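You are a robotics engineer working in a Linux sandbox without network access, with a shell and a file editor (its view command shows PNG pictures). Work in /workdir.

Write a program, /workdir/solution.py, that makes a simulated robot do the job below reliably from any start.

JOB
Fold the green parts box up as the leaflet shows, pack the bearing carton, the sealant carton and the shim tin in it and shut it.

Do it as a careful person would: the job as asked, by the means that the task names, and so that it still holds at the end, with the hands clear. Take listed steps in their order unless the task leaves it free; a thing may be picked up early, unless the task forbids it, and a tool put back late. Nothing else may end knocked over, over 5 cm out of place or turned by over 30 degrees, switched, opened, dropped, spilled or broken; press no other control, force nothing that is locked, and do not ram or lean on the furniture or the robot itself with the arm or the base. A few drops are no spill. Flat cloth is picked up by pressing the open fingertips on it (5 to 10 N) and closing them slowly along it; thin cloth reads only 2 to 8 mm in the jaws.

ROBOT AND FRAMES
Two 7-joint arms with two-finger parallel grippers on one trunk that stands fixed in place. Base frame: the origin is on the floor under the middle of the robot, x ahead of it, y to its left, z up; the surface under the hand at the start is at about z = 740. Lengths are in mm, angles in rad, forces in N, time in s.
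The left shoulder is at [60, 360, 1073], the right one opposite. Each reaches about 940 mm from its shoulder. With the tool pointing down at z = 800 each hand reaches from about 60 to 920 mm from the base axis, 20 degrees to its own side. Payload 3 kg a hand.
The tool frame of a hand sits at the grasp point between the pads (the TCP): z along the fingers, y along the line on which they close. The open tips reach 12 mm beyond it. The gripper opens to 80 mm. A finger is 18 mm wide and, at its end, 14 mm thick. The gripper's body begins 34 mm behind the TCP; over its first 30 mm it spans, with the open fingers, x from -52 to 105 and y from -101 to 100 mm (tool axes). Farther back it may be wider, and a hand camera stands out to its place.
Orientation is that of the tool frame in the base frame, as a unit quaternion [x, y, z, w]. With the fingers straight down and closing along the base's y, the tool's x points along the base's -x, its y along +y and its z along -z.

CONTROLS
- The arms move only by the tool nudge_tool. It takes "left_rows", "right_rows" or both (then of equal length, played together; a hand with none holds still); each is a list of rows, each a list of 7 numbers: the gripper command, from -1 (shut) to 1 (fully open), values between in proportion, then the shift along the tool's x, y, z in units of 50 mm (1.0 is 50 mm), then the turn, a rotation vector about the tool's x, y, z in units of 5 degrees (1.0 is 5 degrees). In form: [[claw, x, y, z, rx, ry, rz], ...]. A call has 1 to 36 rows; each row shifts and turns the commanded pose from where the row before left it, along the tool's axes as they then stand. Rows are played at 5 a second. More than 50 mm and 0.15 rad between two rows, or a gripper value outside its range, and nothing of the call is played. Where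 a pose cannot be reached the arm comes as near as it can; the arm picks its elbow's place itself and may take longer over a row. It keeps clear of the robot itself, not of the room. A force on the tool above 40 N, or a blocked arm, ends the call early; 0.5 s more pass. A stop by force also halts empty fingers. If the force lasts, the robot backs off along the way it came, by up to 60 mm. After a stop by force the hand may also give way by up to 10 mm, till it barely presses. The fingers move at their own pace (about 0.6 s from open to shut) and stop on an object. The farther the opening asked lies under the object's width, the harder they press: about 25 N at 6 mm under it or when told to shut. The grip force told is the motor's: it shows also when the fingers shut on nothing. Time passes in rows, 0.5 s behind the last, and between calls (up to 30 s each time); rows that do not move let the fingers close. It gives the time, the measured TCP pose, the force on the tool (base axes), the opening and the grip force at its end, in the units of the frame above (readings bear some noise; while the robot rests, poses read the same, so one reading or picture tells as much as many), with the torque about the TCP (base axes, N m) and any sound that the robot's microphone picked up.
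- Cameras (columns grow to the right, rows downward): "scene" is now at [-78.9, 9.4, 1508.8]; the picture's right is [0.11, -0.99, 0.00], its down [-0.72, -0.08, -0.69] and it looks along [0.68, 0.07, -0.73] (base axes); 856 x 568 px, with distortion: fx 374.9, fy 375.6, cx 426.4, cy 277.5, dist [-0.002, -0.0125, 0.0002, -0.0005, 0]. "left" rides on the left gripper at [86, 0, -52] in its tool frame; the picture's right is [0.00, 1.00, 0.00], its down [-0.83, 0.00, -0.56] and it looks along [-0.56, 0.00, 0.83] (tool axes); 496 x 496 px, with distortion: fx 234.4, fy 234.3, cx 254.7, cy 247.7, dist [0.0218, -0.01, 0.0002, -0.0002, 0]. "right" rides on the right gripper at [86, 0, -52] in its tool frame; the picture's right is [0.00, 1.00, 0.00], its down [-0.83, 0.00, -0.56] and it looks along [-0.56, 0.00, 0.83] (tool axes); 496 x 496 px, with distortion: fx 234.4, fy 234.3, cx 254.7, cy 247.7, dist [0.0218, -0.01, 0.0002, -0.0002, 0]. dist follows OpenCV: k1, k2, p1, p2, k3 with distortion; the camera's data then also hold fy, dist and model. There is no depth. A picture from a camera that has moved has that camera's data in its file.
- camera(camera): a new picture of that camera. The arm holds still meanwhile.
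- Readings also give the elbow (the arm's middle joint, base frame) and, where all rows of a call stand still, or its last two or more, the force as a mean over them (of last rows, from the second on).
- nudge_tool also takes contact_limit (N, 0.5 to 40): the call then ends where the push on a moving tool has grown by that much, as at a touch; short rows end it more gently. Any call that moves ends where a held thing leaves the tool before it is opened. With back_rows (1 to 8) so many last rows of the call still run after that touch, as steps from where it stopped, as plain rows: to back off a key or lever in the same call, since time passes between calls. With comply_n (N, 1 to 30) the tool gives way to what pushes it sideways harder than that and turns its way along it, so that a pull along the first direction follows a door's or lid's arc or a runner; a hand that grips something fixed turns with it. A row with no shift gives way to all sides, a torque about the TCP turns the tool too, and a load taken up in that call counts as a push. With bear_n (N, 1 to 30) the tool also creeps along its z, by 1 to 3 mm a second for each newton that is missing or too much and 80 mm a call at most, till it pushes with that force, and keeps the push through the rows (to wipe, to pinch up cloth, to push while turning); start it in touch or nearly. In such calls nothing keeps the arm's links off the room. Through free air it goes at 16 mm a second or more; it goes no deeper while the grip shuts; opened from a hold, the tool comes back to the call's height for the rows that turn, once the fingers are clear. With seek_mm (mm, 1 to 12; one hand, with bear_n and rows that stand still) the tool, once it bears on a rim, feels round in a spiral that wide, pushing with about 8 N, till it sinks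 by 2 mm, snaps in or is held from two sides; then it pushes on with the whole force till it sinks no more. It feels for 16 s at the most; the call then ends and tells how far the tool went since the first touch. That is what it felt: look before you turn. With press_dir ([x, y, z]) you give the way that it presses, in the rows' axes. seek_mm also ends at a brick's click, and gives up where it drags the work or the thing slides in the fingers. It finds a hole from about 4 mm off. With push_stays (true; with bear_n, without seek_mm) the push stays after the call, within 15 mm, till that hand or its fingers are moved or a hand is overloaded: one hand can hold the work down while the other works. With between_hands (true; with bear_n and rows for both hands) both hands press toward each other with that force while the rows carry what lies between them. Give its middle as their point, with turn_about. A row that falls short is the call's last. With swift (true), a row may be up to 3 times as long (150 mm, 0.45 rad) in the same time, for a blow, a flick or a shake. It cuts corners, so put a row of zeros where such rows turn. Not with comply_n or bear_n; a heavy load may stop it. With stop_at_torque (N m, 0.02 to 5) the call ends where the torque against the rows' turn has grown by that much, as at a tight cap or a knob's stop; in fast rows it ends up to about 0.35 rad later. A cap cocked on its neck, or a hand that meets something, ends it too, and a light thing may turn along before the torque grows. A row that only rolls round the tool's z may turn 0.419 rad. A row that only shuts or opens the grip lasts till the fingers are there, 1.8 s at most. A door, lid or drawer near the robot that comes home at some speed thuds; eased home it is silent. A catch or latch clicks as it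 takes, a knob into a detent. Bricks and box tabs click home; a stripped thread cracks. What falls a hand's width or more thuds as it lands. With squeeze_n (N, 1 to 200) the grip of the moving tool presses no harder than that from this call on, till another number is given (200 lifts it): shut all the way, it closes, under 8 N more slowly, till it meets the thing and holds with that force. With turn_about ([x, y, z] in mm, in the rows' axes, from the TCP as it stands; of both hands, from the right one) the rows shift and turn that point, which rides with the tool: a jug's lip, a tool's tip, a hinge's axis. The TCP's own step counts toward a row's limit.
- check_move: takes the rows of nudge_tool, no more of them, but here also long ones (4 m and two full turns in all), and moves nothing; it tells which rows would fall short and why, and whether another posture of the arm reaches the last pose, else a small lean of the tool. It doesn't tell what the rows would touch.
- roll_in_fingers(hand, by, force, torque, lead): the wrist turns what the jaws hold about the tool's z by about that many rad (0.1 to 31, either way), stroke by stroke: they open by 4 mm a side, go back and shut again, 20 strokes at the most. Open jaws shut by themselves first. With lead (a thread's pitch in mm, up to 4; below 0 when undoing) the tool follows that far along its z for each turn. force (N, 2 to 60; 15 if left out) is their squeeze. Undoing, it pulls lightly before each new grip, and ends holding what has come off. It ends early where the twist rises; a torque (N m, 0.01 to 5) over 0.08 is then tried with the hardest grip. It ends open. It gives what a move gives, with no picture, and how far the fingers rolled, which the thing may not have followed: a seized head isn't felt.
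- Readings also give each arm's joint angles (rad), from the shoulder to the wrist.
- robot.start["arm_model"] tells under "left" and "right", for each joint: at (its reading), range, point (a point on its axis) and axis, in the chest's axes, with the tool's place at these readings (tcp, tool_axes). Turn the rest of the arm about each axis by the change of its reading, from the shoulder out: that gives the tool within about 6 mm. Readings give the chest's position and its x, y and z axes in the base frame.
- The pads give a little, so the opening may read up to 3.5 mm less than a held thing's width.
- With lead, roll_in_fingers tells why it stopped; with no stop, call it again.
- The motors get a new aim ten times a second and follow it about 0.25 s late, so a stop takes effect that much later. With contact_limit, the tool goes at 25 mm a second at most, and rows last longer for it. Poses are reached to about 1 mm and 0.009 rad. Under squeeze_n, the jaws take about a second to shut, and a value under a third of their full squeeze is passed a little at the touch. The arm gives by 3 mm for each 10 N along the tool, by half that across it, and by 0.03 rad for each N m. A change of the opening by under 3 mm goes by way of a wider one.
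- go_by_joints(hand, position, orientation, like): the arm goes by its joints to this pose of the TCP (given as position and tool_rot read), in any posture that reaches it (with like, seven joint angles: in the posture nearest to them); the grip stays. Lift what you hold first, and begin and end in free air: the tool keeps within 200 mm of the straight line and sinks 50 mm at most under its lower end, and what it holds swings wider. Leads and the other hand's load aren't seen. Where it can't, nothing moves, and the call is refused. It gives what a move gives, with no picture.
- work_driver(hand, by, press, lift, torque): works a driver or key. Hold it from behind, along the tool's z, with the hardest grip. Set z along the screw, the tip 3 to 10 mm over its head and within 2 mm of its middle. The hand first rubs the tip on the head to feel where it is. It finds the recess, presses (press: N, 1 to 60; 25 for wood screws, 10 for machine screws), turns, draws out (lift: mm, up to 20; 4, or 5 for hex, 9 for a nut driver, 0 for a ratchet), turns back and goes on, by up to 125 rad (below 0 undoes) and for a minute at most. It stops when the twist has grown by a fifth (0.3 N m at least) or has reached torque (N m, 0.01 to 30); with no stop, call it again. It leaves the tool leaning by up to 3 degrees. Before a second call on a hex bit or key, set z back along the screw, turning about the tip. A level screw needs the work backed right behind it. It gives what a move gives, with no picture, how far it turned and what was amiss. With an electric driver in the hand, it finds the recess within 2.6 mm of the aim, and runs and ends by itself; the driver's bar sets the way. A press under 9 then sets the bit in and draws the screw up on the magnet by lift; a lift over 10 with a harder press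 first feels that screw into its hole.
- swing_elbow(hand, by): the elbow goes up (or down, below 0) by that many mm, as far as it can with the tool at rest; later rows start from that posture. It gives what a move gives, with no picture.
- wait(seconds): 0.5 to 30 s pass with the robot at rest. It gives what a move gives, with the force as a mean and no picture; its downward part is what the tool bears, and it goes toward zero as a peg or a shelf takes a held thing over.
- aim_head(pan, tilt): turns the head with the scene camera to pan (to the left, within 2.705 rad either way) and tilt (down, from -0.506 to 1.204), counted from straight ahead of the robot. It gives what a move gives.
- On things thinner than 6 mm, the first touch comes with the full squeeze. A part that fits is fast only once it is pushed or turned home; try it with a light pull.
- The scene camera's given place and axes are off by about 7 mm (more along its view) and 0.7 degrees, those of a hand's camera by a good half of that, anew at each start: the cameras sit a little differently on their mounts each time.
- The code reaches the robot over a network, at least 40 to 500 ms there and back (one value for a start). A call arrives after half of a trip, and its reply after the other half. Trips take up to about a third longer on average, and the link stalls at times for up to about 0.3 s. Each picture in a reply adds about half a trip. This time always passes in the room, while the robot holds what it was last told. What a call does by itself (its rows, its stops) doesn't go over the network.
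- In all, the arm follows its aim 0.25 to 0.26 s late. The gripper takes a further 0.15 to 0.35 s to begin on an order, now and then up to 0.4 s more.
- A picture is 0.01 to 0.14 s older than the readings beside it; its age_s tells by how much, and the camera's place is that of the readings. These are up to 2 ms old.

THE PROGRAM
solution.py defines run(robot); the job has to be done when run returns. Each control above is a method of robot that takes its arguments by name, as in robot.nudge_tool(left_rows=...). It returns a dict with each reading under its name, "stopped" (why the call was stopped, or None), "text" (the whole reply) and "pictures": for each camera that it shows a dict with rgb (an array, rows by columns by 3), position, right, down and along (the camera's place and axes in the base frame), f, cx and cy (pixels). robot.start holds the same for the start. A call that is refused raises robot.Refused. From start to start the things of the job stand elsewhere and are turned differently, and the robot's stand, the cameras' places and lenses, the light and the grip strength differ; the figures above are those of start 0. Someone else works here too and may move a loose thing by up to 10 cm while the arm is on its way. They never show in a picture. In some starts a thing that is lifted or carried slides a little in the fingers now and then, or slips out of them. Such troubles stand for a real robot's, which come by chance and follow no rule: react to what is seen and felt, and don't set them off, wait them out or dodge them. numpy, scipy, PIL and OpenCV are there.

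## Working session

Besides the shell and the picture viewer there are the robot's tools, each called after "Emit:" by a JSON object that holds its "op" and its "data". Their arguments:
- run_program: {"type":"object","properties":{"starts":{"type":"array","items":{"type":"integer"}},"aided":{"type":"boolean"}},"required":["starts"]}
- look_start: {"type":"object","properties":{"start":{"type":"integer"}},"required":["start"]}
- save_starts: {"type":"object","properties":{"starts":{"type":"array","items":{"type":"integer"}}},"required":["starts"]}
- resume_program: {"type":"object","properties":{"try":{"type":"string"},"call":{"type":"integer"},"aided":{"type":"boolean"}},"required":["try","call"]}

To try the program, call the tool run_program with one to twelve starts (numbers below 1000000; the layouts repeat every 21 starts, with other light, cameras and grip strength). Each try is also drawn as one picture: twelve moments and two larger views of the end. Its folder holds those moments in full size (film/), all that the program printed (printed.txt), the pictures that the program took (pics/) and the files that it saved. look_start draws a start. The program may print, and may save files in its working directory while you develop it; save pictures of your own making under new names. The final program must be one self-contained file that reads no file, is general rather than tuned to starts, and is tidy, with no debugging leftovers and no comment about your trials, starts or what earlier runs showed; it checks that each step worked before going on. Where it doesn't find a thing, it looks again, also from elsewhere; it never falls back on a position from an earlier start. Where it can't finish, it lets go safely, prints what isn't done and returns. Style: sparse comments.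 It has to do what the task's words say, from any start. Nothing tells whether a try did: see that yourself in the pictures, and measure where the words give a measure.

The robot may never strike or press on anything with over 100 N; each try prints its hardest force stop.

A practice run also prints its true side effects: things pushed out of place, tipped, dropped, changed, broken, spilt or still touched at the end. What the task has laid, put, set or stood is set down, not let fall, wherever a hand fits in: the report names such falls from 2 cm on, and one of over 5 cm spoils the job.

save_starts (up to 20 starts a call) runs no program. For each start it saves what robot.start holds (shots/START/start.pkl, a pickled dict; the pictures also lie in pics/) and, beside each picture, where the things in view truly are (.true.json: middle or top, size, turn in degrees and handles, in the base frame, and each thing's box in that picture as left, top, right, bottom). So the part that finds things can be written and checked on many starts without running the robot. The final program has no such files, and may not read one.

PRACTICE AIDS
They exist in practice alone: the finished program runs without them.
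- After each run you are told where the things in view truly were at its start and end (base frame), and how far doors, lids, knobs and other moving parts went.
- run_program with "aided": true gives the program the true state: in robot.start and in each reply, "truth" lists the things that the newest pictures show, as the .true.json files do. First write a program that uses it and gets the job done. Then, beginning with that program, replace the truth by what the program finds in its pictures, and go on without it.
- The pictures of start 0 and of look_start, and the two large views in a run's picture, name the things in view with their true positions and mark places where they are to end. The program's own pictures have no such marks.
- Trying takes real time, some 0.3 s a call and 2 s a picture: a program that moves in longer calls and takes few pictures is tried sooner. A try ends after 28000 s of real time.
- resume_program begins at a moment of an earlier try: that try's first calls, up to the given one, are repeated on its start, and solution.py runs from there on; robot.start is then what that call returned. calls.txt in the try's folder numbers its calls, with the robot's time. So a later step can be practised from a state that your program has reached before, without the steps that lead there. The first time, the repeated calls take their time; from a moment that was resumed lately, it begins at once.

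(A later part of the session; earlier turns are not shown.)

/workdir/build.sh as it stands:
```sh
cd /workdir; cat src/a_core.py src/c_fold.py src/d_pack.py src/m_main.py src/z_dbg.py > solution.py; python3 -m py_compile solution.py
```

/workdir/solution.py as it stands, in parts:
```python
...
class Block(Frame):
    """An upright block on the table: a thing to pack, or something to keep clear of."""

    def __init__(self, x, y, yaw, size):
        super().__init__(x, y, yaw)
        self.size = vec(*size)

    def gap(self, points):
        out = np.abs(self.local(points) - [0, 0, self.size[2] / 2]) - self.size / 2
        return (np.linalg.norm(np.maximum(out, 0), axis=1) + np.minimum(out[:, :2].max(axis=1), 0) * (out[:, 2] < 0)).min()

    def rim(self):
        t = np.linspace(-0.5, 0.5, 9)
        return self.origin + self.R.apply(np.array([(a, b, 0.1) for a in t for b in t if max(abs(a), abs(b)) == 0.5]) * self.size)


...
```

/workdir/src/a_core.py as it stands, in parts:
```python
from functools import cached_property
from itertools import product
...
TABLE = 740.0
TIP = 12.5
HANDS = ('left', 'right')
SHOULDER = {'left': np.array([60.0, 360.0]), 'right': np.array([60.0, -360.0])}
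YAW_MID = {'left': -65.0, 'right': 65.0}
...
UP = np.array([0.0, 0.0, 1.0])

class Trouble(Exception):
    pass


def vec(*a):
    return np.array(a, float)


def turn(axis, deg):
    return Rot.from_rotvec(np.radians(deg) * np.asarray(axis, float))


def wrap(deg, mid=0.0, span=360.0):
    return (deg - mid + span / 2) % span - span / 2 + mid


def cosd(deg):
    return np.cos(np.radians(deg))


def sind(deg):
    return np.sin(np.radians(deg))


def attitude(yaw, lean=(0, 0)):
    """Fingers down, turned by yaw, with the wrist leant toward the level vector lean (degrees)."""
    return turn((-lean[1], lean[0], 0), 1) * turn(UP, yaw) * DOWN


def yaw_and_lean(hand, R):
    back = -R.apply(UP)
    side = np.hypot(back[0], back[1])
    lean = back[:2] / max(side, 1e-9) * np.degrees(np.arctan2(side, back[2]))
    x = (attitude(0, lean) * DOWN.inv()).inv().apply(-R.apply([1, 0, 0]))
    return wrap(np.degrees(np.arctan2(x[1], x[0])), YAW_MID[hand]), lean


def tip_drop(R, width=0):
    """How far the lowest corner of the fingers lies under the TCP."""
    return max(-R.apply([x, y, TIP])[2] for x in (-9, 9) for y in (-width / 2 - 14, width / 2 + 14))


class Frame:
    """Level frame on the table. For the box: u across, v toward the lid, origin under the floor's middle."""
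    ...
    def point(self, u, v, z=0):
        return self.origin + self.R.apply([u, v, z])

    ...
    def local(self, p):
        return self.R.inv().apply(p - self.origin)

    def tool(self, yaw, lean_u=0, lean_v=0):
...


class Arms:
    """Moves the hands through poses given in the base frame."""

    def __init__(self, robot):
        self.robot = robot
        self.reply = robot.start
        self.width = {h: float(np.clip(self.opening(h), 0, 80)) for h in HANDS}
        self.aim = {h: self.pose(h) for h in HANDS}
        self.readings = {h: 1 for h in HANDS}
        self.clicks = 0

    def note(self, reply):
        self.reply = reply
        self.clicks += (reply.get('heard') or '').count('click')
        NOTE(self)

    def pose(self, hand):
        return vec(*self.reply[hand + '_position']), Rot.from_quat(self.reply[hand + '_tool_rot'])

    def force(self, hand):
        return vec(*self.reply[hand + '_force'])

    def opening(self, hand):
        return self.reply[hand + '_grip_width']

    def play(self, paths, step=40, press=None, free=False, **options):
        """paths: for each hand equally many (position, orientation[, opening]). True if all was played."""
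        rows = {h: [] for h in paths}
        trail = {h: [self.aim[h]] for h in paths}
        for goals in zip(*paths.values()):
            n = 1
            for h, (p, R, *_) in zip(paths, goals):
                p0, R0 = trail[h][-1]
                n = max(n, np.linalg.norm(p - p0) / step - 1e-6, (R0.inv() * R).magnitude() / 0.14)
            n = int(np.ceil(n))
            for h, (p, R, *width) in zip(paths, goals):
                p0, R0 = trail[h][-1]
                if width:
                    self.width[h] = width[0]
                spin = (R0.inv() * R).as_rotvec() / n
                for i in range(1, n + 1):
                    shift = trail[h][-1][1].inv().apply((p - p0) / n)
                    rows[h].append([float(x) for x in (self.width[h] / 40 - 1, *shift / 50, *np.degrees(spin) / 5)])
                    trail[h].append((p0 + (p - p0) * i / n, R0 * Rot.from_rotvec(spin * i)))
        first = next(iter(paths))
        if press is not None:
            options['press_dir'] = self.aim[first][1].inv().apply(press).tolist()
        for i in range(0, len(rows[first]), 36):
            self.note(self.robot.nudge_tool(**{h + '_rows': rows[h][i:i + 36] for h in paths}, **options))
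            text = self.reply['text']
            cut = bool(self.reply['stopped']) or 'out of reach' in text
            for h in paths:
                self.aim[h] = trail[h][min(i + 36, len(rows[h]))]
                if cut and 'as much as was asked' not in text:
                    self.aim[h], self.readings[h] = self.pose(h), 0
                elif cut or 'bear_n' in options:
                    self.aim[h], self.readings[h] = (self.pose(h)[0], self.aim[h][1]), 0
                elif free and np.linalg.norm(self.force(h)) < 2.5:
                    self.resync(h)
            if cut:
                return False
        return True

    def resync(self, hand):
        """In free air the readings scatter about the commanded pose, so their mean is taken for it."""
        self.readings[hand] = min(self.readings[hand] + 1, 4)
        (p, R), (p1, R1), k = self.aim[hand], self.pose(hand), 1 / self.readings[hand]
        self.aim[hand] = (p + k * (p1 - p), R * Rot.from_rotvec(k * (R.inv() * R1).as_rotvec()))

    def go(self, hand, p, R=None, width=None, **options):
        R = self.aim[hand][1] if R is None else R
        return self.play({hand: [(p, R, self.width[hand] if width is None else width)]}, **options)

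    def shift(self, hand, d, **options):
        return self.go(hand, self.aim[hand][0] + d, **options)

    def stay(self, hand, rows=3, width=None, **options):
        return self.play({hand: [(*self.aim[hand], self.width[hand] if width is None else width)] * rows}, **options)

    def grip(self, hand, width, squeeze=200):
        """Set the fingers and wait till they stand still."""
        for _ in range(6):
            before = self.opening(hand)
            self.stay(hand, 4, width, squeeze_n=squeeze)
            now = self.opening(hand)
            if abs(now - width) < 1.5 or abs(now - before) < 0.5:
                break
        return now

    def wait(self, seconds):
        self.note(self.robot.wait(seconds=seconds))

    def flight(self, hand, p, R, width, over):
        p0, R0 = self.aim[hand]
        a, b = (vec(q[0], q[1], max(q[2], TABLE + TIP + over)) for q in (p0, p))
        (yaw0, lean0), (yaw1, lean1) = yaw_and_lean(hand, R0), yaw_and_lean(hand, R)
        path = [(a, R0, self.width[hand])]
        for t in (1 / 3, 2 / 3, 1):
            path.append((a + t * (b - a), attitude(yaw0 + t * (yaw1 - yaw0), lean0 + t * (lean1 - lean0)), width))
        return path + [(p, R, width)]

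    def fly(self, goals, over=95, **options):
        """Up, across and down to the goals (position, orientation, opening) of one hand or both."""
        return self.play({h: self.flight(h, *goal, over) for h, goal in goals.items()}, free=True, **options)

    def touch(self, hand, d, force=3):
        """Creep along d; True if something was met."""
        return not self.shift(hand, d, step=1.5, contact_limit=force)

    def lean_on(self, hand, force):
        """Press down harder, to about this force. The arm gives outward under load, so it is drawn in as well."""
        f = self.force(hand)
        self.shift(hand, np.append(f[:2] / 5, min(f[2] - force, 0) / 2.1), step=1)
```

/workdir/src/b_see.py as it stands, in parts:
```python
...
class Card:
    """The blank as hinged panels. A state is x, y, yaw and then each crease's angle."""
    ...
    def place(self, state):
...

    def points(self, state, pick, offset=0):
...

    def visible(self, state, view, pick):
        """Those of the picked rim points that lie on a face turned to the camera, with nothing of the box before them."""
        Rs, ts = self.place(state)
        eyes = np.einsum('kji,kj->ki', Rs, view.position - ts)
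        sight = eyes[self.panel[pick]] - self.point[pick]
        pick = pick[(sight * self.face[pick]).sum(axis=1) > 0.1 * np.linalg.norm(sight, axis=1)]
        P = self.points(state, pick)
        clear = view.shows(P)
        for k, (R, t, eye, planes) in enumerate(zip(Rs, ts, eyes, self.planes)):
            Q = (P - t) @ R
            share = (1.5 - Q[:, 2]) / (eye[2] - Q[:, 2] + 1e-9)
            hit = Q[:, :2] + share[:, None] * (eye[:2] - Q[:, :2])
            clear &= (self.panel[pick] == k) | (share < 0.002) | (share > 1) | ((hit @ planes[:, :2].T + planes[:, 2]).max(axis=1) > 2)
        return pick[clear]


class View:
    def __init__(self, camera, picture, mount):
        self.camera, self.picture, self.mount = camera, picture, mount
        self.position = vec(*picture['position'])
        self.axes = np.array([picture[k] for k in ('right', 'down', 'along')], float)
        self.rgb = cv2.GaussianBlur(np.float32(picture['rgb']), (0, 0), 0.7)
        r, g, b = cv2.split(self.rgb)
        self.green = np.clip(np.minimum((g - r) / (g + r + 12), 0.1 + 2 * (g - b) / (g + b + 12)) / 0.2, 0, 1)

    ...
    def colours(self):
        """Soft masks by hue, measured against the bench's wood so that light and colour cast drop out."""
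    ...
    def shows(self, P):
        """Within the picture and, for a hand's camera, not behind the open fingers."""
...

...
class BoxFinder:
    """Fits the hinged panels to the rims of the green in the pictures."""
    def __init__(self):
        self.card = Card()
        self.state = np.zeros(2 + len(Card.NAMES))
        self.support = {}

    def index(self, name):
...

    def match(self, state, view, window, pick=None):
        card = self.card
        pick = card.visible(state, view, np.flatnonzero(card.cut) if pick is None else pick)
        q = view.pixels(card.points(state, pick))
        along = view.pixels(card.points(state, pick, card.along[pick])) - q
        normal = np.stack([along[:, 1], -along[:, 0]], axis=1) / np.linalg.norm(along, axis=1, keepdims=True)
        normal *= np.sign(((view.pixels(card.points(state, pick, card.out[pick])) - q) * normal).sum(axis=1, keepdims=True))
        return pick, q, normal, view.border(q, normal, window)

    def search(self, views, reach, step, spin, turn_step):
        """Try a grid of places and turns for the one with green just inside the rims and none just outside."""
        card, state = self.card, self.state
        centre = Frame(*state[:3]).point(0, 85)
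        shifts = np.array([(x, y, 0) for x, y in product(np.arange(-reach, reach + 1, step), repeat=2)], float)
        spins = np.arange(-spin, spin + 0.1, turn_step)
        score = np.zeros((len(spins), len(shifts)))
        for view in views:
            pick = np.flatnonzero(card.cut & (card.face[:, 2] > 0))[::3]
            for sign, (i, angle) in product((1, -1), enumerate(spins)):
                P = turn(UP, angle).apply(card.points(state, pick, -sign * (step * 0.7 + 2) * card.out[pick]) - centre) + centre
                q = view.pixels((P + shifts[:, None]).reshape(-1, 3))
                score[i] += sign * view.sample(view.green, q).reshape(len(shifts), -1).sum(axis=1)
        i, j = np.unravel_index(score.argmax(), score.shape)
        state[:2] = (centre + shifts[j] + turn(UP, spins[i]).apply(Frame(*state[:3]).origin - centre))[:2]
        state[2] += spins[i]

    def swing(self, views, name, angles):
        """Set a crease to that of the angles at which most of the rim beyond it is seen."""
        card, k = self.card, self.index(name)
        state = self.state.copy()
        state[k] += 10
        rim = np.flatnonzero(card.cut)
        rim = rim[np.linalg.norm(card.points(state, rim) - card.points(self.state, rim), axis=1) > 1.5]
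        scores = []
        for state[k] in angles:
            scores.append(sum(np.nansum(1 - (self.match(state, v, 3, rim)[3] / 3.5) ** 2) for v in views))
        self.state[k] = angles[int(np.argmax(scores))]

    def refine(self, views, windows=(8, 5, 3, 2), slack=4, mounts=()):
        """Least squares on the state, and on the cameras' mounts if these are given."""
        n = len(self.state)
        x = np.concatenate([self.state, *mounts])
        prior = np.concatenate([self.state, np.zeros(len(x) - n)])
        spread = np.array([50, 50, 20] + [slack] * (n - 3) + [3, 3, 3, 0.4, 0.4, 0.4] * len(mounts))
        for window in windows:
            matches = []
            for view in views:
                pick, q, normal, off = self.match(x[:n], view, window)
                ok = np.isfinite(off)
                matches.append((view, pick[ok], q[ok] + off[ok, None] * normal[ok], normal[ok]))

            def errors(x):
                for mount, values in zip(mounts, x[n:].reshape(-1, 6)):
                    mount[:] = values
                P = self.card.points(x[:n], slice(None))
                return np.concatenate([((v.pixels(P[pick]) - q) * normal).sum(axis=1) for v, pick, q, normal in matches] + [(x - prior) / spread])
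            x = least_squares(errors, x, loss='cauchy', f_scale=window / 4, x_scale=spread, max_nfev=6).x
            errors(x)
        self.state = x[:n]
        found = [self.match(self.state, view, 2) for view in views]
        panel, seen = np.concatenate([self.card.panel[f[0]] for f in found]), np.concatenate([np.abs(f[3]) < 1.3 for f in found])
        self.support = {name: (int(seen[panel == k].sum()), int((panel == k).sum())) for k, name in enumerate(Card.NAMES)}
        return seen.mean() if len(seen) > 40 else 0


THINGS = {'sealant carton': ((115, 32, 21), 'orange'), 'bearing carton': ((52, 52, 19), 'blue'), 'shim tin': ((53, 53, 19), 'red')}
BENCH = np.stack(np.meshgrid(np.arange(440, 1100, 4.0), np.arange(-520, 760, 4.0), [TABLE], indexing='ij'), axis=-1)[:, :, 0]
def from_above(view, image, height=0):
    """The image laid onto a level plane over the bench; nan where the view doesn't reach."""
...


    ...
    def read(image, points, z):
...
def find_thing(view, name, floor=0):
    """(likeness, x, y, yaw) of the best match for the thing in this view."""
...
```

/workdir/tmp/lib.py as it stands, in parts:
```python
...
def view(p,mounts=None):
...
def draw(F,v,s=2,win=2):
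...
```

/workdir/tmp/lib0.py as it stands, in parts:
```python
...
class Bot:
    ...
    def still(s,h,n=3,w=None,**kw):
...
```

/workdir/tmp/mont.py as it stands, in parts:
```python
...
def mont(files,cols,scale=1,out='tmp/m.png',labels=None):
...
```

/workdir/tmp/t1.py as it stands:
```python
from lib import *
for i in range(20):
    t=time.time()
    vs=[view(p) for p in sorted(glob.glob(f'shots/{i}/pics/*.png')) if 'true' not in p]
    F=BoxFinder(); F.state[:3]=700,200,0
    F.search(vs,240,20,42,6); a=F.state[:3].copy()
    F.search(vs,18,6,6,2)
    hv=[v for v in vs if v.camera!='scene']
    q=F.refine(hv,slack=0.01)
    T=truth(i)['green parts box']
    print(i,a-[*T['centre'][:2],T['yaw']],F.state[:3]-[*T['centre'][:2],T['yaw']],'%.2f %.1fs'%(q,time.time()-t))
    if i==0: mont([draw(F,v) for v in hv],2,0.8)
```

View /workdir/tmp/m.png

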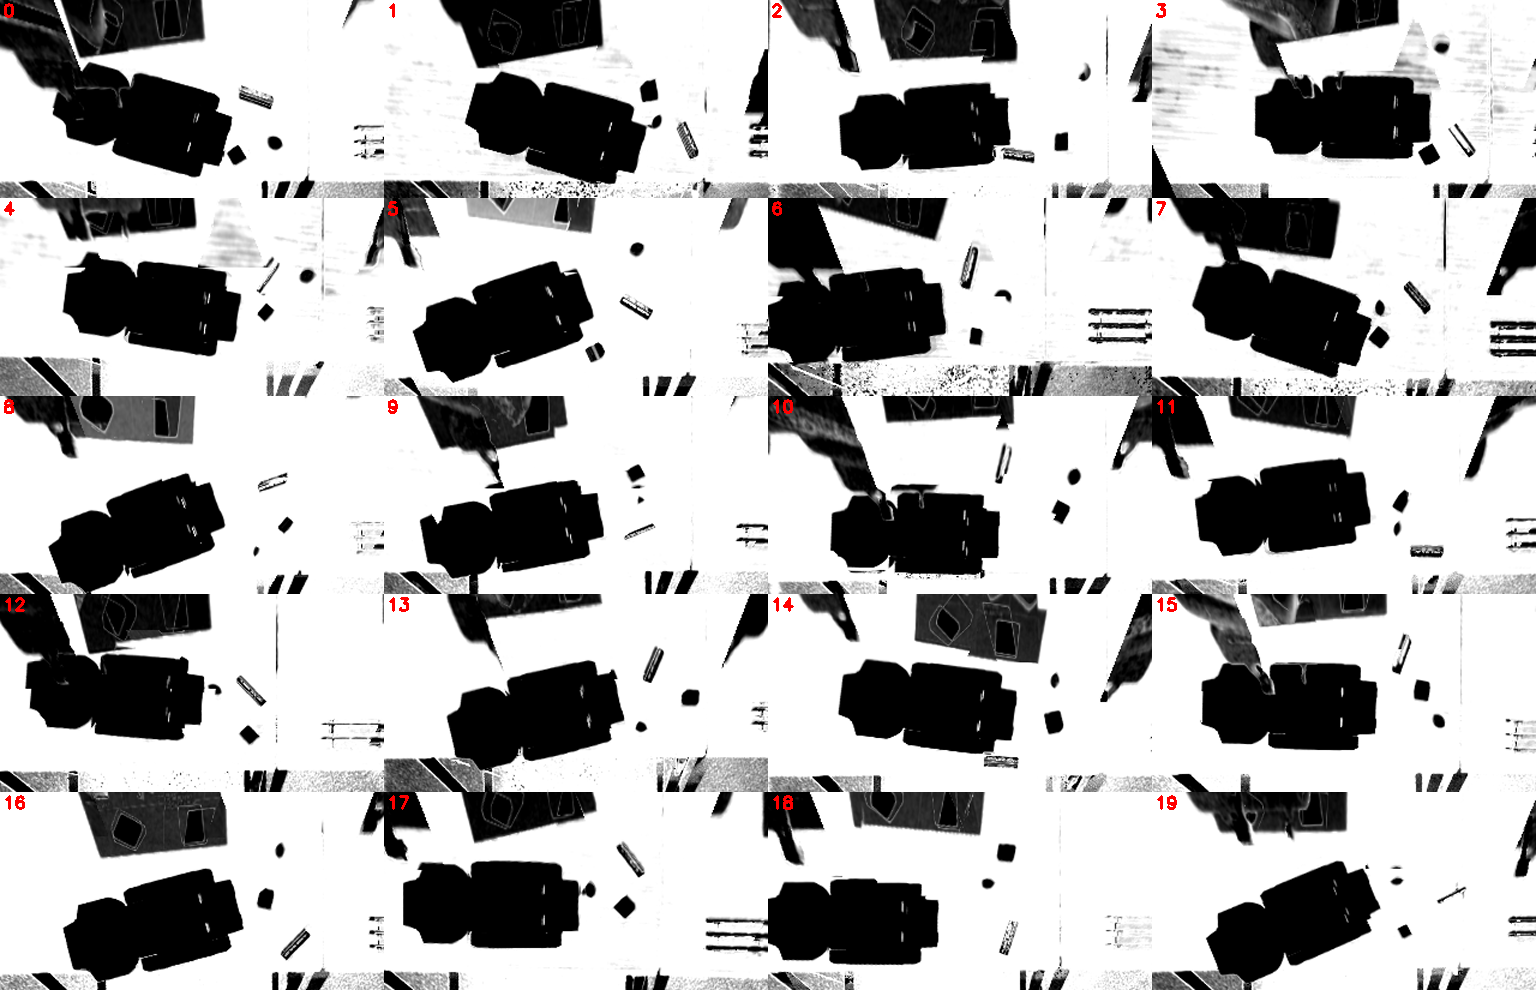

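```bash
cd /workdir; cp -r src tmp/src_ctx5_old; python3 - <<'E'
s=open('src/a_core.py').read()
s=s.replace('''class Trouble(Exception):
    pass
''','''class Trouble(Exception):
    """The job can't go on."""


class Miss(Exception):
    """This go at a step has failed; it may be tried again."""
''')
a=s.index("class Arms:")
s=s[:a]+'''class Arms:
    """Moves the hands through poses given in the base frame."""

    def __init__(self, robot):
        self.robot = robot
        self.reply = robot.start
        self.width = {h: float(np.clip(self.opening(h), 0, 80)) for h in HANDS}
        self.aim = {h: self.pose(h) for h in HANDS}
        self.readings = {h: 1 for h in HANDS}
        self.clicks = 0

    def note(self, reply):
        self.reply = reply
        self.clicks += (reply.get('heard') or '').count('click')

    def pose(self, hand):
        return vec(*self.reply[hand + '_position']), Rot.from_quat(self.reply[hand + '_tool_rot'])

    def force(self, hand):
        return vec(*self.reply.get(hand + '_mean force', self.reply[hand + '_force']))

    def opening(self, hand):
        return self.reply[hand + '_grip_width']

    def plan(self, paths, step):
        """Cut the paths into equally many short steps (position, orientation, opening)."""
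        trail = {h: [(*self.aim[h], self.width[h])] for h in paths}
        for goals in zip(*paths.values()):
            legs = [(h, p - trail[h][-1][0], (trail[h][-1][1].inv() * R).as_rotvec(), w) for h, (p, R, *w) in zip(paths, goals)]
            n = int(np.ceil(max(max(1, np.linalg.norm(d) / step - 1e-6, np.linalg.norm(spin) / 0.14) for _, d, spin, _ in legs)))
            for h, d, spin, w in legs:
                p0, R0, w0 = trail[h][-1]
                trail[h] += [(p0 + d * i / n, R0 * Rot.from_rotvec(spin * i / n), w[0] if w else w0) for i in range(1, n + 1)]
        return trail

    def play(self, paths, step=40, press=None, free=False, **options):
        """paths: for each hand equally many (position, orientation[, opening]). True if all was played."""
        trail = self.plan(paths, step)
        first = next(iter(paths))
        if press is not None:
            options['press_dir'] = self.aim[first][1].inv().apply(press).tolist()
        for i in range(0, len(trail[first]) - 1, 36):
            parts = {h: trail[h][i:i + 37] for h in paths}
            rows = {h + '_rows': [[float(x) for x in (w / 40 - 1, *R0.inv().apply(p - p0) / 50, *np.degrees((R0.inv() * R).as_rotvec()) / 5)]
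                                  for (p0, R0, _), (p, R, w) in zip(part, part[1:])] for h, part in parts.items()}
            self.note(self.robot.nudge_tool(**rows, **options))
            text = self.reply['text']
            cut = bool(self.reply['stopped']) or 'out of reach' in text
            for h, part in parts.items():
                self.aim[h], self.width[h] = part[-1][:2], part[-1][2]
                if cut and 'as much as was asked' not in text:
                    self.aim[h], self.readings[h] = self.pose(h), 0
                elif cut or 'bear_n' in options:
                    self.aim[h], self.readings[h] = (self.pose(h)[0], self.aim[h][1]), 0
                elif free and np.linalg.norm(self.force(h)) < 2.5:
                    self.resync(h)
            row = re.search(r'stopped in row (\\d+).{0,20}the held thing left', text)
            if row and i + int(row[1]) < len(trail[first]) - 1:
                return self.play({h: trail[h][i + int(row[1]) + 1:] for h in paths}, 49, press, free, **options)
            if cut:
                return bool(row)
        return True

    def resync(self, hand):
        """In free air the readings scatter about the commanded pose, so their mean is taken for it."""
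        self.readings[hand] = min(self.readings[hand] + 1, 4)
        (p, R), (p1, R1), k = self.aim[hand], self.pose(hand), 1 / self.readings[hand]
        self.aim[hand] = (p + k * (p1 - p), R * Rot.from_rotvec(k * (R.inv() * R1).as_rotvec()))

    def must(self, paths, **options):
        if not self.play(paths, **options):
            raise Miss

    def go(self, hand, p, R=None, width=None, **options):
        R = self.aim[hand][1] if R is None else R
        return self.play({hand: [(p, R, self.width[hand] if width is None else width)]}, **options)

    def shift(self, hand, d, **options):
        return self.go(hand, self.aim[hand][0] + d, **options)

    def stay(self, hand, rows=3, width=None, **options):
        return self.play({hand: [(*self.aim[hand], self.width[hand] if width is None else width)] * rows}, **options)

    def grip(self, hand, width, squeeze=200):
        """Set the fingers and wait till they stand still."""
        for _ in range(6):
            before = self.opening(hand)
            self.stay(hand, 4, width, squeeze_n=squeeze)
            now = self.opening(hand)
            if abs(now - width) < 1.5 or abs(now - before) < 0.5:
                break
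        return now

    def wait(self, seconds):
        self.note(self.robot.wait(seconds=seconds))

    def flight(self, hand, p, R, width, over):
        p0, R0 = self.aim[hand]
        a, b = (vec(q[0], q[1], max(q[2], TABLE + TIP + over)) for q in (p0, p))
        (yaw0, lean0), (yaw1, lean1) = yaw_and_lean(hand, R0), yaw_and_lean(hand, R)
        path = [(a, R0, self.width[hand])]
        for t in (1 / 3, 2 / 3, 1):
            path.append((a + t * (b - a), attitude(yaw0 + t * (yaw1 - yaw0), lean0 + t * (lean1 - lean0)), width))
        return path + [(p, R, width)]

    def fly(self, goals, over=95, slack=4, step=48):
        """Up, across and down to the goals (position, orientation, opening) of one hand or both."""
        for _ in range(2):
            self.play({h: self.flight(h, *goal, over) for h, goal in goals.items()}, step, free=True)
            if self.reply['stopped'] and 'force' in self.reply['stopped']:
                break
            if all(np.linalg.norm(self.pose(h)[0] - goal[0]) < slack for h, goal in goals.items()):
                return
        raise Miss

    def touch(self, hand, d, force=3):
        """Creep along d; True if something was met."""
        return not self.shift(hand, d, step=1.5, contact_limit=force)

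    def lean_on(self, hand, force):
        """Press down harder, to about this force. The arm gives outward under load, so it is drawn in as well."""
        f = self.force(hand)
        more = max(force - f[2], 0)
        self.shift(hand, np.append(f[:2] / 5, -more / 2.1) + 0.1 * more * inward(hand, self.aim[hand][0]), step=1)
'''
s=s.replace('''def attitude(''','''def inward(hand, p):
    way = np.append(SHOULDER[hand] - p[:2], 0)
    return way / np.linalg.norm(way)


def attitude(''',1)
s="import re\n"+s
open('src/a_core.py','w').write(s)

s=open('src/b_see.py').read()
a=s.index("    def visible(self"); b=s.index("class View:")
s=s[:a]+'''    def visible(self, state, view, pick):
        """Those of the picked rim points at which the camera should see the green end."""
        Rs, ts = self.place(state)
        eyes = np.einsum('kji,kj->ki', Rs, view.position - ts)
        sight = eyes[self.panel[pick]] - self.point[pick]
        span = np.linalg.norm(sight, axis=1)
        facing = (sight * self.face[pick]).sum(axis=1) > 0.1 * span
        cut_shows = self.cut[pick] & (3 * view.picture['f'] * (sight * self.out[pick]).sum(axis=1) > 0.8 * span ** 2)
        pick, cut_shows = pick[facing], cut_shows[facing]

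        def met(offset, nearest):
            P, hits = self.points(state, pick, offset), np.zeros(len(pick), bool)
            for k, (R, t, eye, planes) in enumerate(zip(Rs, ts, eyes, self.planes)):
                Q = (P - t) @ R
                share = (1.5 - Q[:, 2]) / (eye[2] - Q[:, 2] + 1e-9)
                hit = Q[:, :2] + share[:, None] * (eye[:2] - Q[:, :2])
                hits |= (self.panel[pick] != k) & (share > nearest) & (share < 1) & ((hit @ planes[:, :2].T + planes[:, 2]).max(axis=1) < 1.5)
            return hits
        out = self.out[pick]
        bare = ~met(3.5 * out, -np.inf) | (cut_shows & ~met(2 * out - self.face[pick], -0.002))
        return pick[bare & ~met(0, 0.002) & view.shows(self.points(state, pick))]


'''+s[b:]
s=s.replace("np.flatnonzero(card.cut) if pick is None else pick","np.arange(len(card.cut)) if pick is None else pick")
s=s.replace('''        rim = np.flatnonzero(card.cut)
        rim = rim[np.linalg.norm(card.points(state, rim) - card.points(self.state, rim), axis=1) > 1.5]
''','''        rim = np.flatnonzero(np.linalg.norm(card.points(state, slice(None)) - card.points(self.state, slice(None)), axis=1) > 1.5)
''')
s=s.replace("windows=(8, 5, 3, 2), slack=4, mounts=()","windows=(7, 4, 3, 2), mounts=()")
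s=s.replace("[50, 50, 20] + [slack] * (n - 3) +","[50, 50, 20] + [4 if abs(a) > 0.5 else 0.01 for a in self.state[3:]] +")
a=s.index("        found = [self.match(self.state, view, 2)"); b=s.index("THINGS = {")
s=s[:a]+'''        seen = np.concatenate([np.abs(self.match(self.state, view, 2)[3]) < 1.4 for view in views])
        return seen.mean() if len(seen) > 40 else 0


'''+s[b:]
s=s.replace("        self.support = {}\n","")
s=s.replace('''    def match(self, state, view, window''','''    def __getitem__(self, name):
        return self.state[self.index(name)]

    def __setitem__(self, name, angle):
        self.state[self.index(name)] = angle

    def match(self, state, view, window''')
s=s.replace("            pick = np.flatnonzero(card.cut & (card.face[:, 2] > 0))[::3]\n","            pick = card.visible(state, view, np.arange(len(card.cut)), anywhere=True)[::3]\n")
s=s.replace("def visible(self, state, view, pick):","def visible(self, state, view, pick, anywhere=False):")
s=s.replace("& view.shows(self.points(state, pick))]","& (anywhere | view.shows(self.points(state, pick)))]")
s+='''

def room_map(views, box):
    """How far each spot of the bench is from anything big and white or green that isn't the blank: the leaflets."""
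    maps = np.array([from_above(v, np.maximum(v.colours['white'], v.green)) for v in views])
    solid = np.nansum(maps, axis=0) > 0.5 * np.maximum(np.isfinite(maps).sum(axis=0), 1)
    u, v, _ = box.local(BENCH.reshape(-1, 3)).T
    solid &= ((np.abs(u) > 160) | (v < -225) | (v > 392)).reshape(solid.shape) & (BENCH[..., 0] > 800)
    return 4 * cv2.distanceTransform(1 - cv2.morphologyEx(np.uint8(solid), cv2.MORPH_OPEN, np.ones((7, 7))), cv2.DIST_L2, 3)


class Eyes:
    def __init__(self, robot):
        self.robot = robot
        self.mounts = {camera: np.zeros(6) for camera in (*HANDS, 'scene')}

    def views(self, *cameras):
        return [View(c, self.robot.camera(camera=c)['pictures'][c], self.mounts[c]) for c in cameras]
'''
open('src/b_see.py','w').write(s)
E
sed -i 's/F.refine(hv,slack=0.01)/F.refine(hv)/; s/range(20)/range(0,20,3)/' tmp/t1.py; python3 tmp/t1.py
cat > tmp/t4.py <<'E'
from lib import *
M={'left': np.array([ 2.82, -2.73,  0.9 , -0.12, -0.14, -0.58]), 'right': np.array([ 0.57,  4.37, -0.96,  0.17, -0.28, -0.11]), 'scene': np.array([-0.97,  0.24, -8.63, -0.67,  0.71, -0.76])}
p='runs/034_start10/pics/'
F=BoxFinder(); F.state[:3]=641,129,3
for su in(-1,1):
    F['side',su]=80
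    for sv in(-1,1): F['ear',su,sv]=-10
vs=[view(p+x,M) for x in('109_left','110_right')]
t=time.time(); F.search(vs,18,6,6,2); print(F.state[:3],time.time()-t)
for su in(-1,1): F.swing(vs,('ear',su,1),np.arange(-20,120,5))
print(time.time()-t); print(F.refine(vs),F.state[:3],{n:round(F[n]) for n in Card.NAMES[1:]},time.time()-t)
mont([draw(F,v,1.5) for v in vs],2,1)
E
python3 tmp/t4.py
```

```text
0 [-9.3  1.2 -2. ] [-3.3 -2.2  0.4] 0.83 2.7s
3 [-13.  -1.   1.] [-0.9 -2.   0.5] 0.84 2.6s
6 [ 1.9 12.5  0. ] [-1.5  3.9  0.6] 0.78 3.0s
9 [11.9 -2.5 -4. ] [18.3 -7.1  0.3] 0.13 3.0s
12 [ 4.1 -2.5 -1. ] [-2.8 -1.7  0.6] 0.60 2.6s
15 [1. 4. 2.] [3.2 1.1 0.6] 0.78 2.7s
18 [-2.  4.  1.] [2.1 2.6 1. ] 0.45 2.5s
[638.  129.2   5. ] 0.09575319290161133
1.2168738842010498
0.46611909650924027 [637.4 129.8   4.3] {'front': 0, 'top': 0, 'inner': 0, 'back': 0, 'lid': 0, 'flap': 0, ('side', -1): 82, ('wing', -1): 0, ('ear', -1, -1): -14, ('ear', -1, 1): 76, ('side', 1): 83, ('wing', 1): 0, ('ear', 1, -1): -10, ('ear', 1, 1): 87} 1.638868808746338
```

View /workdir/tmp/m.png

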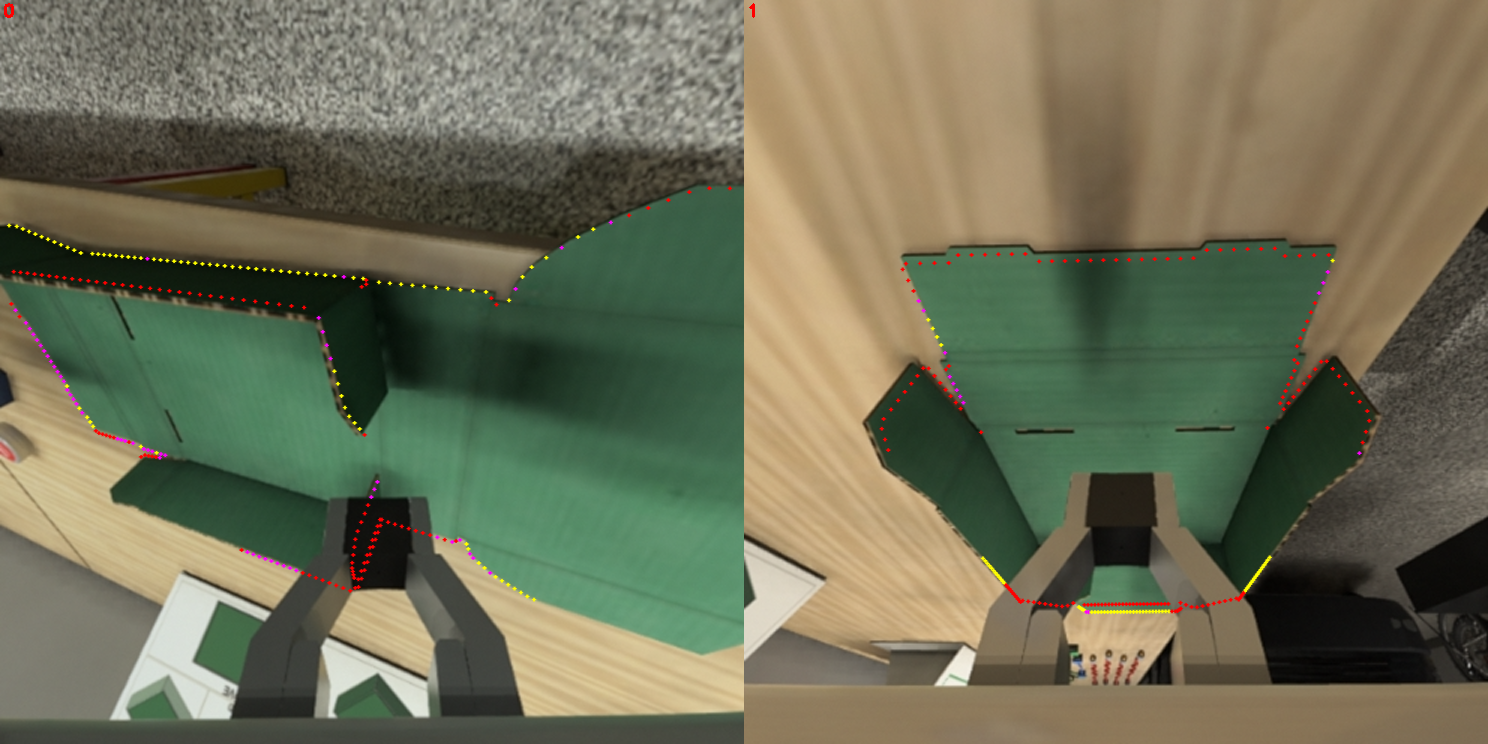

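```bash
cd /workdir; cat > src/c_fold.py <<'E'


FINGER = np.array([(x, y * max(14, 14 - (z + 7) * 2 / 3), z) for x in (-9, 9) for y in (-1, 1) for z in np.arange(TIP, -26, -2)])
BLANK_PLACE = Frame(640, 130, -2)
TRAY_PLACE = Frame(640, -35, -3)


class Pusher:
    """Poses of the shut fingers at a crease: r is measured outward from it, z up from the table."""

    def __init__(self, origin, out, along, R, drift=0):
        self.origin, self.out, self.along, self.R, self.drift = origin, out, along, R, drift

    def pose(self, r, z, roll=15, skew=0, corner=1):
        Q = turn(np.cross(UP, self.along), roll) * turn(np.cross(self.along, self.out), skew)
        side = corner * 14 * self.along
        return self.origin + r * self.out + z * UP + side - Q.apply(side - 9 * self.out - TIP * UP), Q * self.R, 0

    def on_flap(self, length, angle):
        r = length - 10
        if angle < 75:
            p, R, _ = self.pose(length * cosd(angle) - 2, length * sind(angle) - 12)
        else:
            p, R, _ = self.pose(r * cosd(angle), 1.5 + r * sind(angle) - 1.5 * cosd(angle))
        return p + np.interp(angle, [55, 90], [0, self.drift]) * self.along, R, 0


def arc(start, end, step=7):
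    return np.linspace(start, end, int(abs(end - start) / step) + 2)[1:]


def between(a, b, t):
    return Frame(*(a.origin + t * (b.origin - a.origin))[:2], a.yaw + t * (b.yaw - a.yaw))


class Folder:
    """Sees and folds the box."""

    def __init__(self, arms, eyes):
        self.arms, self.eyes = arms, eyes
        self.fit = BoxFinder()

    @property
    def box(self):
        return Frame(*self.fit.state[:3])

    def find_blank(self):
        """Find the flat blank, and calibrate both hand cameras on it from three sides. Returns those views."""
        arms, eyes, fit = self.arms, self.eyes, self.fit
        for attempt in range(3):
            if attempt:
                arms.fly({h: (vec(500, s * (200 + 120 * attempt), 1040), attitude(0), 80) for h, s in zip(HANDS, (1, -1))})
            for mount in eyes.mounts.values():
                mount[:] = 0
            views = eyes.views('scene', *HANDS)
            fit.state[:3] = 700, 200, 0
            fit.search(views, 260 + 60 * attempt, 20, 42 + 24 * attempt, 6)
            fit.search(views, 18, 6, 6, 2)
            lid, front = np.minimum(self.box.point(-20, 240), (660, 560, TABLE)), np.minimum(self.box.point(-20, -150), (660, 80, TABLE))
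            views = []
            for yaw, height in ((0, 230), (80, 160), (150, 200)):
                arms.fly({'left': (lid + height * UP, attitude(-yaw), 80), 'right': (front + height * UP, attitude(yaw), 80)}, slack=40)
                views += eyes.views(*HANDS)
            fit.search(views, 18, 6, 6, 2)
            if fit.refine(views, (16, 11, 7, 4, 3, 2, 2), [eyes.mounts[h] for h in HANDS]) > 0.7:
                return views
        raise Trouble('the flat box was not found')

    def look(self, *creases):
        """Measure the box's place and angles; the named creases may have turned far."""
        fit, tall = self.fit, self.fit['back'] > 0.5 or 'back' in creases
        known = fit.state.copy()
        for attempt in range(3):
            fit.state = known.copy()
            for hand, v in (('right', -110), ('left', 200 if tall else 240)):
                u, z = (-140, 290) if tall else (-20, 220)
                self.arms.fly({hand: (self.box.point(u + 20 * attempt, v, z + 35 * attempt), self.box.tool(0), 80)}, z - 30 * (not tall), 40)
            views = self.eyes.views(*HANDS)
            if attempt:
                fit.search(views + self.eyes.views('scene'), 140, 14, 30, 5)
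            for _ in range(2):
                fit.search(views, 24, 6, 10, 2)
                for name in creases:
                    fit.swing(views, name, np.arange(-20 if name[0] == 'ear' else 0, 125, 3 if name in ('back', 'lid', 'front') else 5))
                quality = fit.refine(views)
                if quality > 0.85:
                    break
            if quality > 0.6:
                return
        raise Trouble('the box is no longer seen as it should be')

    def back_off(self):
        arms = self.arms
        for hand in HANDS:
            if arms.width[hand] < 1.5 < arms.opening(hand):
                arms.grip(hand, 40)
            arms.shift(hand, max(TABLE + 130 - arms.aim[hand][0][2], 20) * UP, free=True)

    def achieve(self, what, done, act, *creases, tries=4):
        """Act and look, till it is done."""
        for _ in range(tries):
            if done():
                return
            try:
                act()
            except Miss:
                self.back_off()
            self.look(*creases)
        if not done():
            raise Trouble(what + ' did not work')

    def near(self, place, distance, spin):
        return np.linalg.norm(self.box.origin - place.origin) < distance and abs(self.box.yaw - place.yaw) < spin

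    def hold(self, hand, u, v, R, force=28, draw=0.1):
        """Pin the card to the table with the fingertips."""
        arms, drop = self.arms, tip_drop(R)
        arms.fly({hand: (self.box.point(u, v, drop + 12), R, 0)})
        p = self.box.point(u, v, drop + 3)
        arms.go(hand, p, R, step=4.5)
        # The arm gives outward under load; drawing it in cancels that.
        path = [(p + draw * force * inward(hand, p) * min(i / 4, 1), R) for i in range(9)]
        arms.play({hand: path}, press=-UP, bear_n=force, push_stays=True)
        if arms.force(hand)[2] < force / 2:
            raise Miss

    def let_go(self, hand):
        p, R = self.arms.aim[hand]
        self.arms.play({hand: [(p + 15 * UP, R), (p + 95 * UP, R)]}, free=True)

    def prise(self, hand, pusher, length, height, force):
        """Lift a flat flap by its edge: one corner of the fingertip starts it, the other steps under."""
        arms = self.arms
        arms.fly({hand: pusher.pose(length + 7, 8, 0, 5, -1)})
        arms.play({hand: [pusher.pose(length + 6, 2, 0, 5, -1)]}, step=3, free=True)
        arms.play({hand: [pusher.pose(length + 5, 0, 0, 5, -1), pusher.pose(length, 0, 0, 5, -1)]}, step=2.5)

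        def reach(z):
            return np.sqrt(length ** 2 - z ** 2)
        path = [pusher.pose(length, 0, 0, 5, -1)] * 6
        path += [pusher.pose(reach(z), z, np.degrees(np.arcsin(z / 28)), 5, -1) for z in np.linspace(0, 7.2, 7)[1:]]
        path += [pusher.pose(reach(7.2), 7.2, 15, skew, -1) for skew in (2.5, 0)]
        path += [pusher.pose(reach(7.2), 0, 15, skew) for skew in (-2.5, -5)]
        path += [pusher.pose(reach(z), z - 7.2, 15, -5) for z in np.linspace(9, height, 16)]
        self.bear_along(hand, pusher, path, force)

    def heave(self, hand, pusher, length, start, end, force, under=1.5):
        """Take a flap that stands a little off the table further up, with the finger well under its edge."""
        arms = self.arms
        clear = (arms.aim[hand][0] - pusher.pose(length + 4, 0)[0]) @ pusher.out
        arms.play({hand: [(arms.aim[hand][0] - min(clear, 0) * pusher.out, arms.aim[hand][1])]}, step=8, free=True)
        arms.play({hand: [pusher.pose(length + 4, under + 4), pusher.pose(length + 2, under)]}, step=8, free=True)
        path = [pusher.pose(length * cosd(a), under + length * (sind(a) - sind(start))) for a in np.linspace(start, end, 20)]
        arms.play({hand: path[:1]}, step=2)
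        self.bear_along(hand, pusher, path[:1] * 6 + path[1:], force)

    def bear_along(self, hand, pusher, path, force):
        self.arms.play({hand: path}, press=-pusher.out, bear_n=force)
        if (path[-1][0] - self.arms.pose(hand)[0]) @ pusher.out > 32:
            raise Miss

    def lift_flap(self, hand, pusher, length, angle):
        """Bring a flap up to about 55 degrees, or the finger to one that stands so already."""
        if angle < 9:
            self.prise(hand, pusher, length, 0.66 * length, 8.5)
        else:
            self.arms.fly({hand: pusher.pose(length + 6, 20)})
        if angle < 42:
            self.heave(hand, pusher, length, max(angle - 3, 14), 55, 6.8)

    def fold_flap(self, hand, pusher, length, angle, top):
        """Card springs back to about 0.6 of its bend, so the flap is held well past upright for a while."""
        arms = self.arms
        self.lift_flap(hand, pusher, length, angle)
        arms.play({hand: [pusher.on_flap(length, a) for a in arc(56, top)]}, step=12)
        arms.wait(7)
        arms.play({hand: [pusher.on_flap(length, a) for a in arc(top, 75, 10)] + [pusher.on_flap(length, 50)]})
        arms.shift(hand, 55 * UP, free=True)

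    def carry(self):
        """Take the blank by its two ends and slide it to where both hands reach all of it."""
        arms, box, goal = self.arms, self.box, BLANK_PLACE

        def ends(box, gap, z):
            goals = {}
            for hand, u, v, yaw in (('left', 40, 386 + gap, -90), ('right', -40, -219 - gap, 90)):
                R = box.tool(yaw, -15)
                goals[hand] = (box.point(u, v, z + tip_drop(R)), R, 0)
            return goals
        arms.fly(ends(box, 9, 10))
        arms.play({h: [g] for h, g in ends(box, 9, 2).items()}, step=4, free=True)
        arms.play({h: [ends(box, 7, 0.2)[h], ends(box, -2.5, 0.2)[h]] for h in HANDS}, step=3)
        n = int(np.linalg.norm(goal.origin - box.origin) / 12 + abs(goal.yaw - box.yaw) / 2) + 2
        arms.must({h: [ends(between(box, goal, t), -2.5, 0.2)[h] for t in np.linspace(0, 1, n)[1:]] for h in HANDS})
        arms.play({h: [ends(goal, 5, 0.5)[h]] for h in HANDS}, step=3)
        self.fit.state[:3] = *goal.origin[:2], goal.yaw
        arms.play({h: [ends(goal, 8, 95)[h]] for h in HANDS}, free=True)

    def place_blank(self):
        self.achieve('sliding the blank into reach', lambda: self.near(BLANK_PLACE, 25, 9), self.carry)

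    def fold_side(self, su):
        self.place_blank()
        box, fit = self.box, self.fit
        hand, other = HANDS if su > 0 else HANDS[::-1]
        R = box.tool(-180 if su > 0 else 0)
        self.arms.fly({hand: (box.point(su * 160, su * 60, 110), R, 0)})
        if su > 0:
            self.hold(other, -30, -48, box.tool(0, 0, -20))
        else:
            self.hold(other, 30, 42, box.tool(-180, 14, 17), draw=0.16)
        self.fold_flap(hand, Pusher(box.point(su * 91.5, su * 25), box.way(su, 0), box.way(0, su), R, 20), 53, fit['side', su], 163)
        fit['side', su], fit['ear', su, 1], fit['ear', su, -1] = 87, -14, -14
        self.let_go(other)

    def fold_ear(self, hand, su, sv, top):
        box, arms = self.box, self.arms
        R = box.tool(0, 0, sv * 20)
        hull = (box.R.inv() * R).apply(FINGER)

        def at(angle, height, spare=0):
            finger = hull[hull[:, 2] + tip_drop(R) + min(height, 18) < 54]
            swing = turn(UP, su * sv * angle)
            out = swing.apply([su, 0, 0])
            p = vec(su * 91.5, sv * 93, height + tip_drop(R)) + 42 * swing.apply([0, sv, 0])
            return box.point(*(p + (1.5 + spare - (finger @ out).min()) * out)), R, 0
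        arms.fly({hand: at(-15, 14, 22)})
        arms.play({hand: [at(a, np.interp(a, [20, 100], [14, 18])) for a in arc(-15, top, 10)]}, contact_limit=10)
        arms.wait(4)
        path = [at(a, np.interp(a, [110, top], [14, 18])) for a in arc(top, 60, 10)]
        if sv < 0:
            # Bending the ear draws the side wall outward, so that is nudged upright again.
            path += [(box.point(su * u, v, 18 + tip_drop(R)), R) for u, v in ((114, -122), (114, -76), (103, -76), (99, -76), (99, -76), (110, -76))]
        arms.play({hand: path + [(path[-1][0] + 75 * UP, R)]}, step=14, free=True)
        self.fit['ear', su, sv] = 84

    def fold_ears(self, sv):
        self.place_blank()
        box = self.box
        hand, other = HANDS if sv > 0 else HANDS[::-1]
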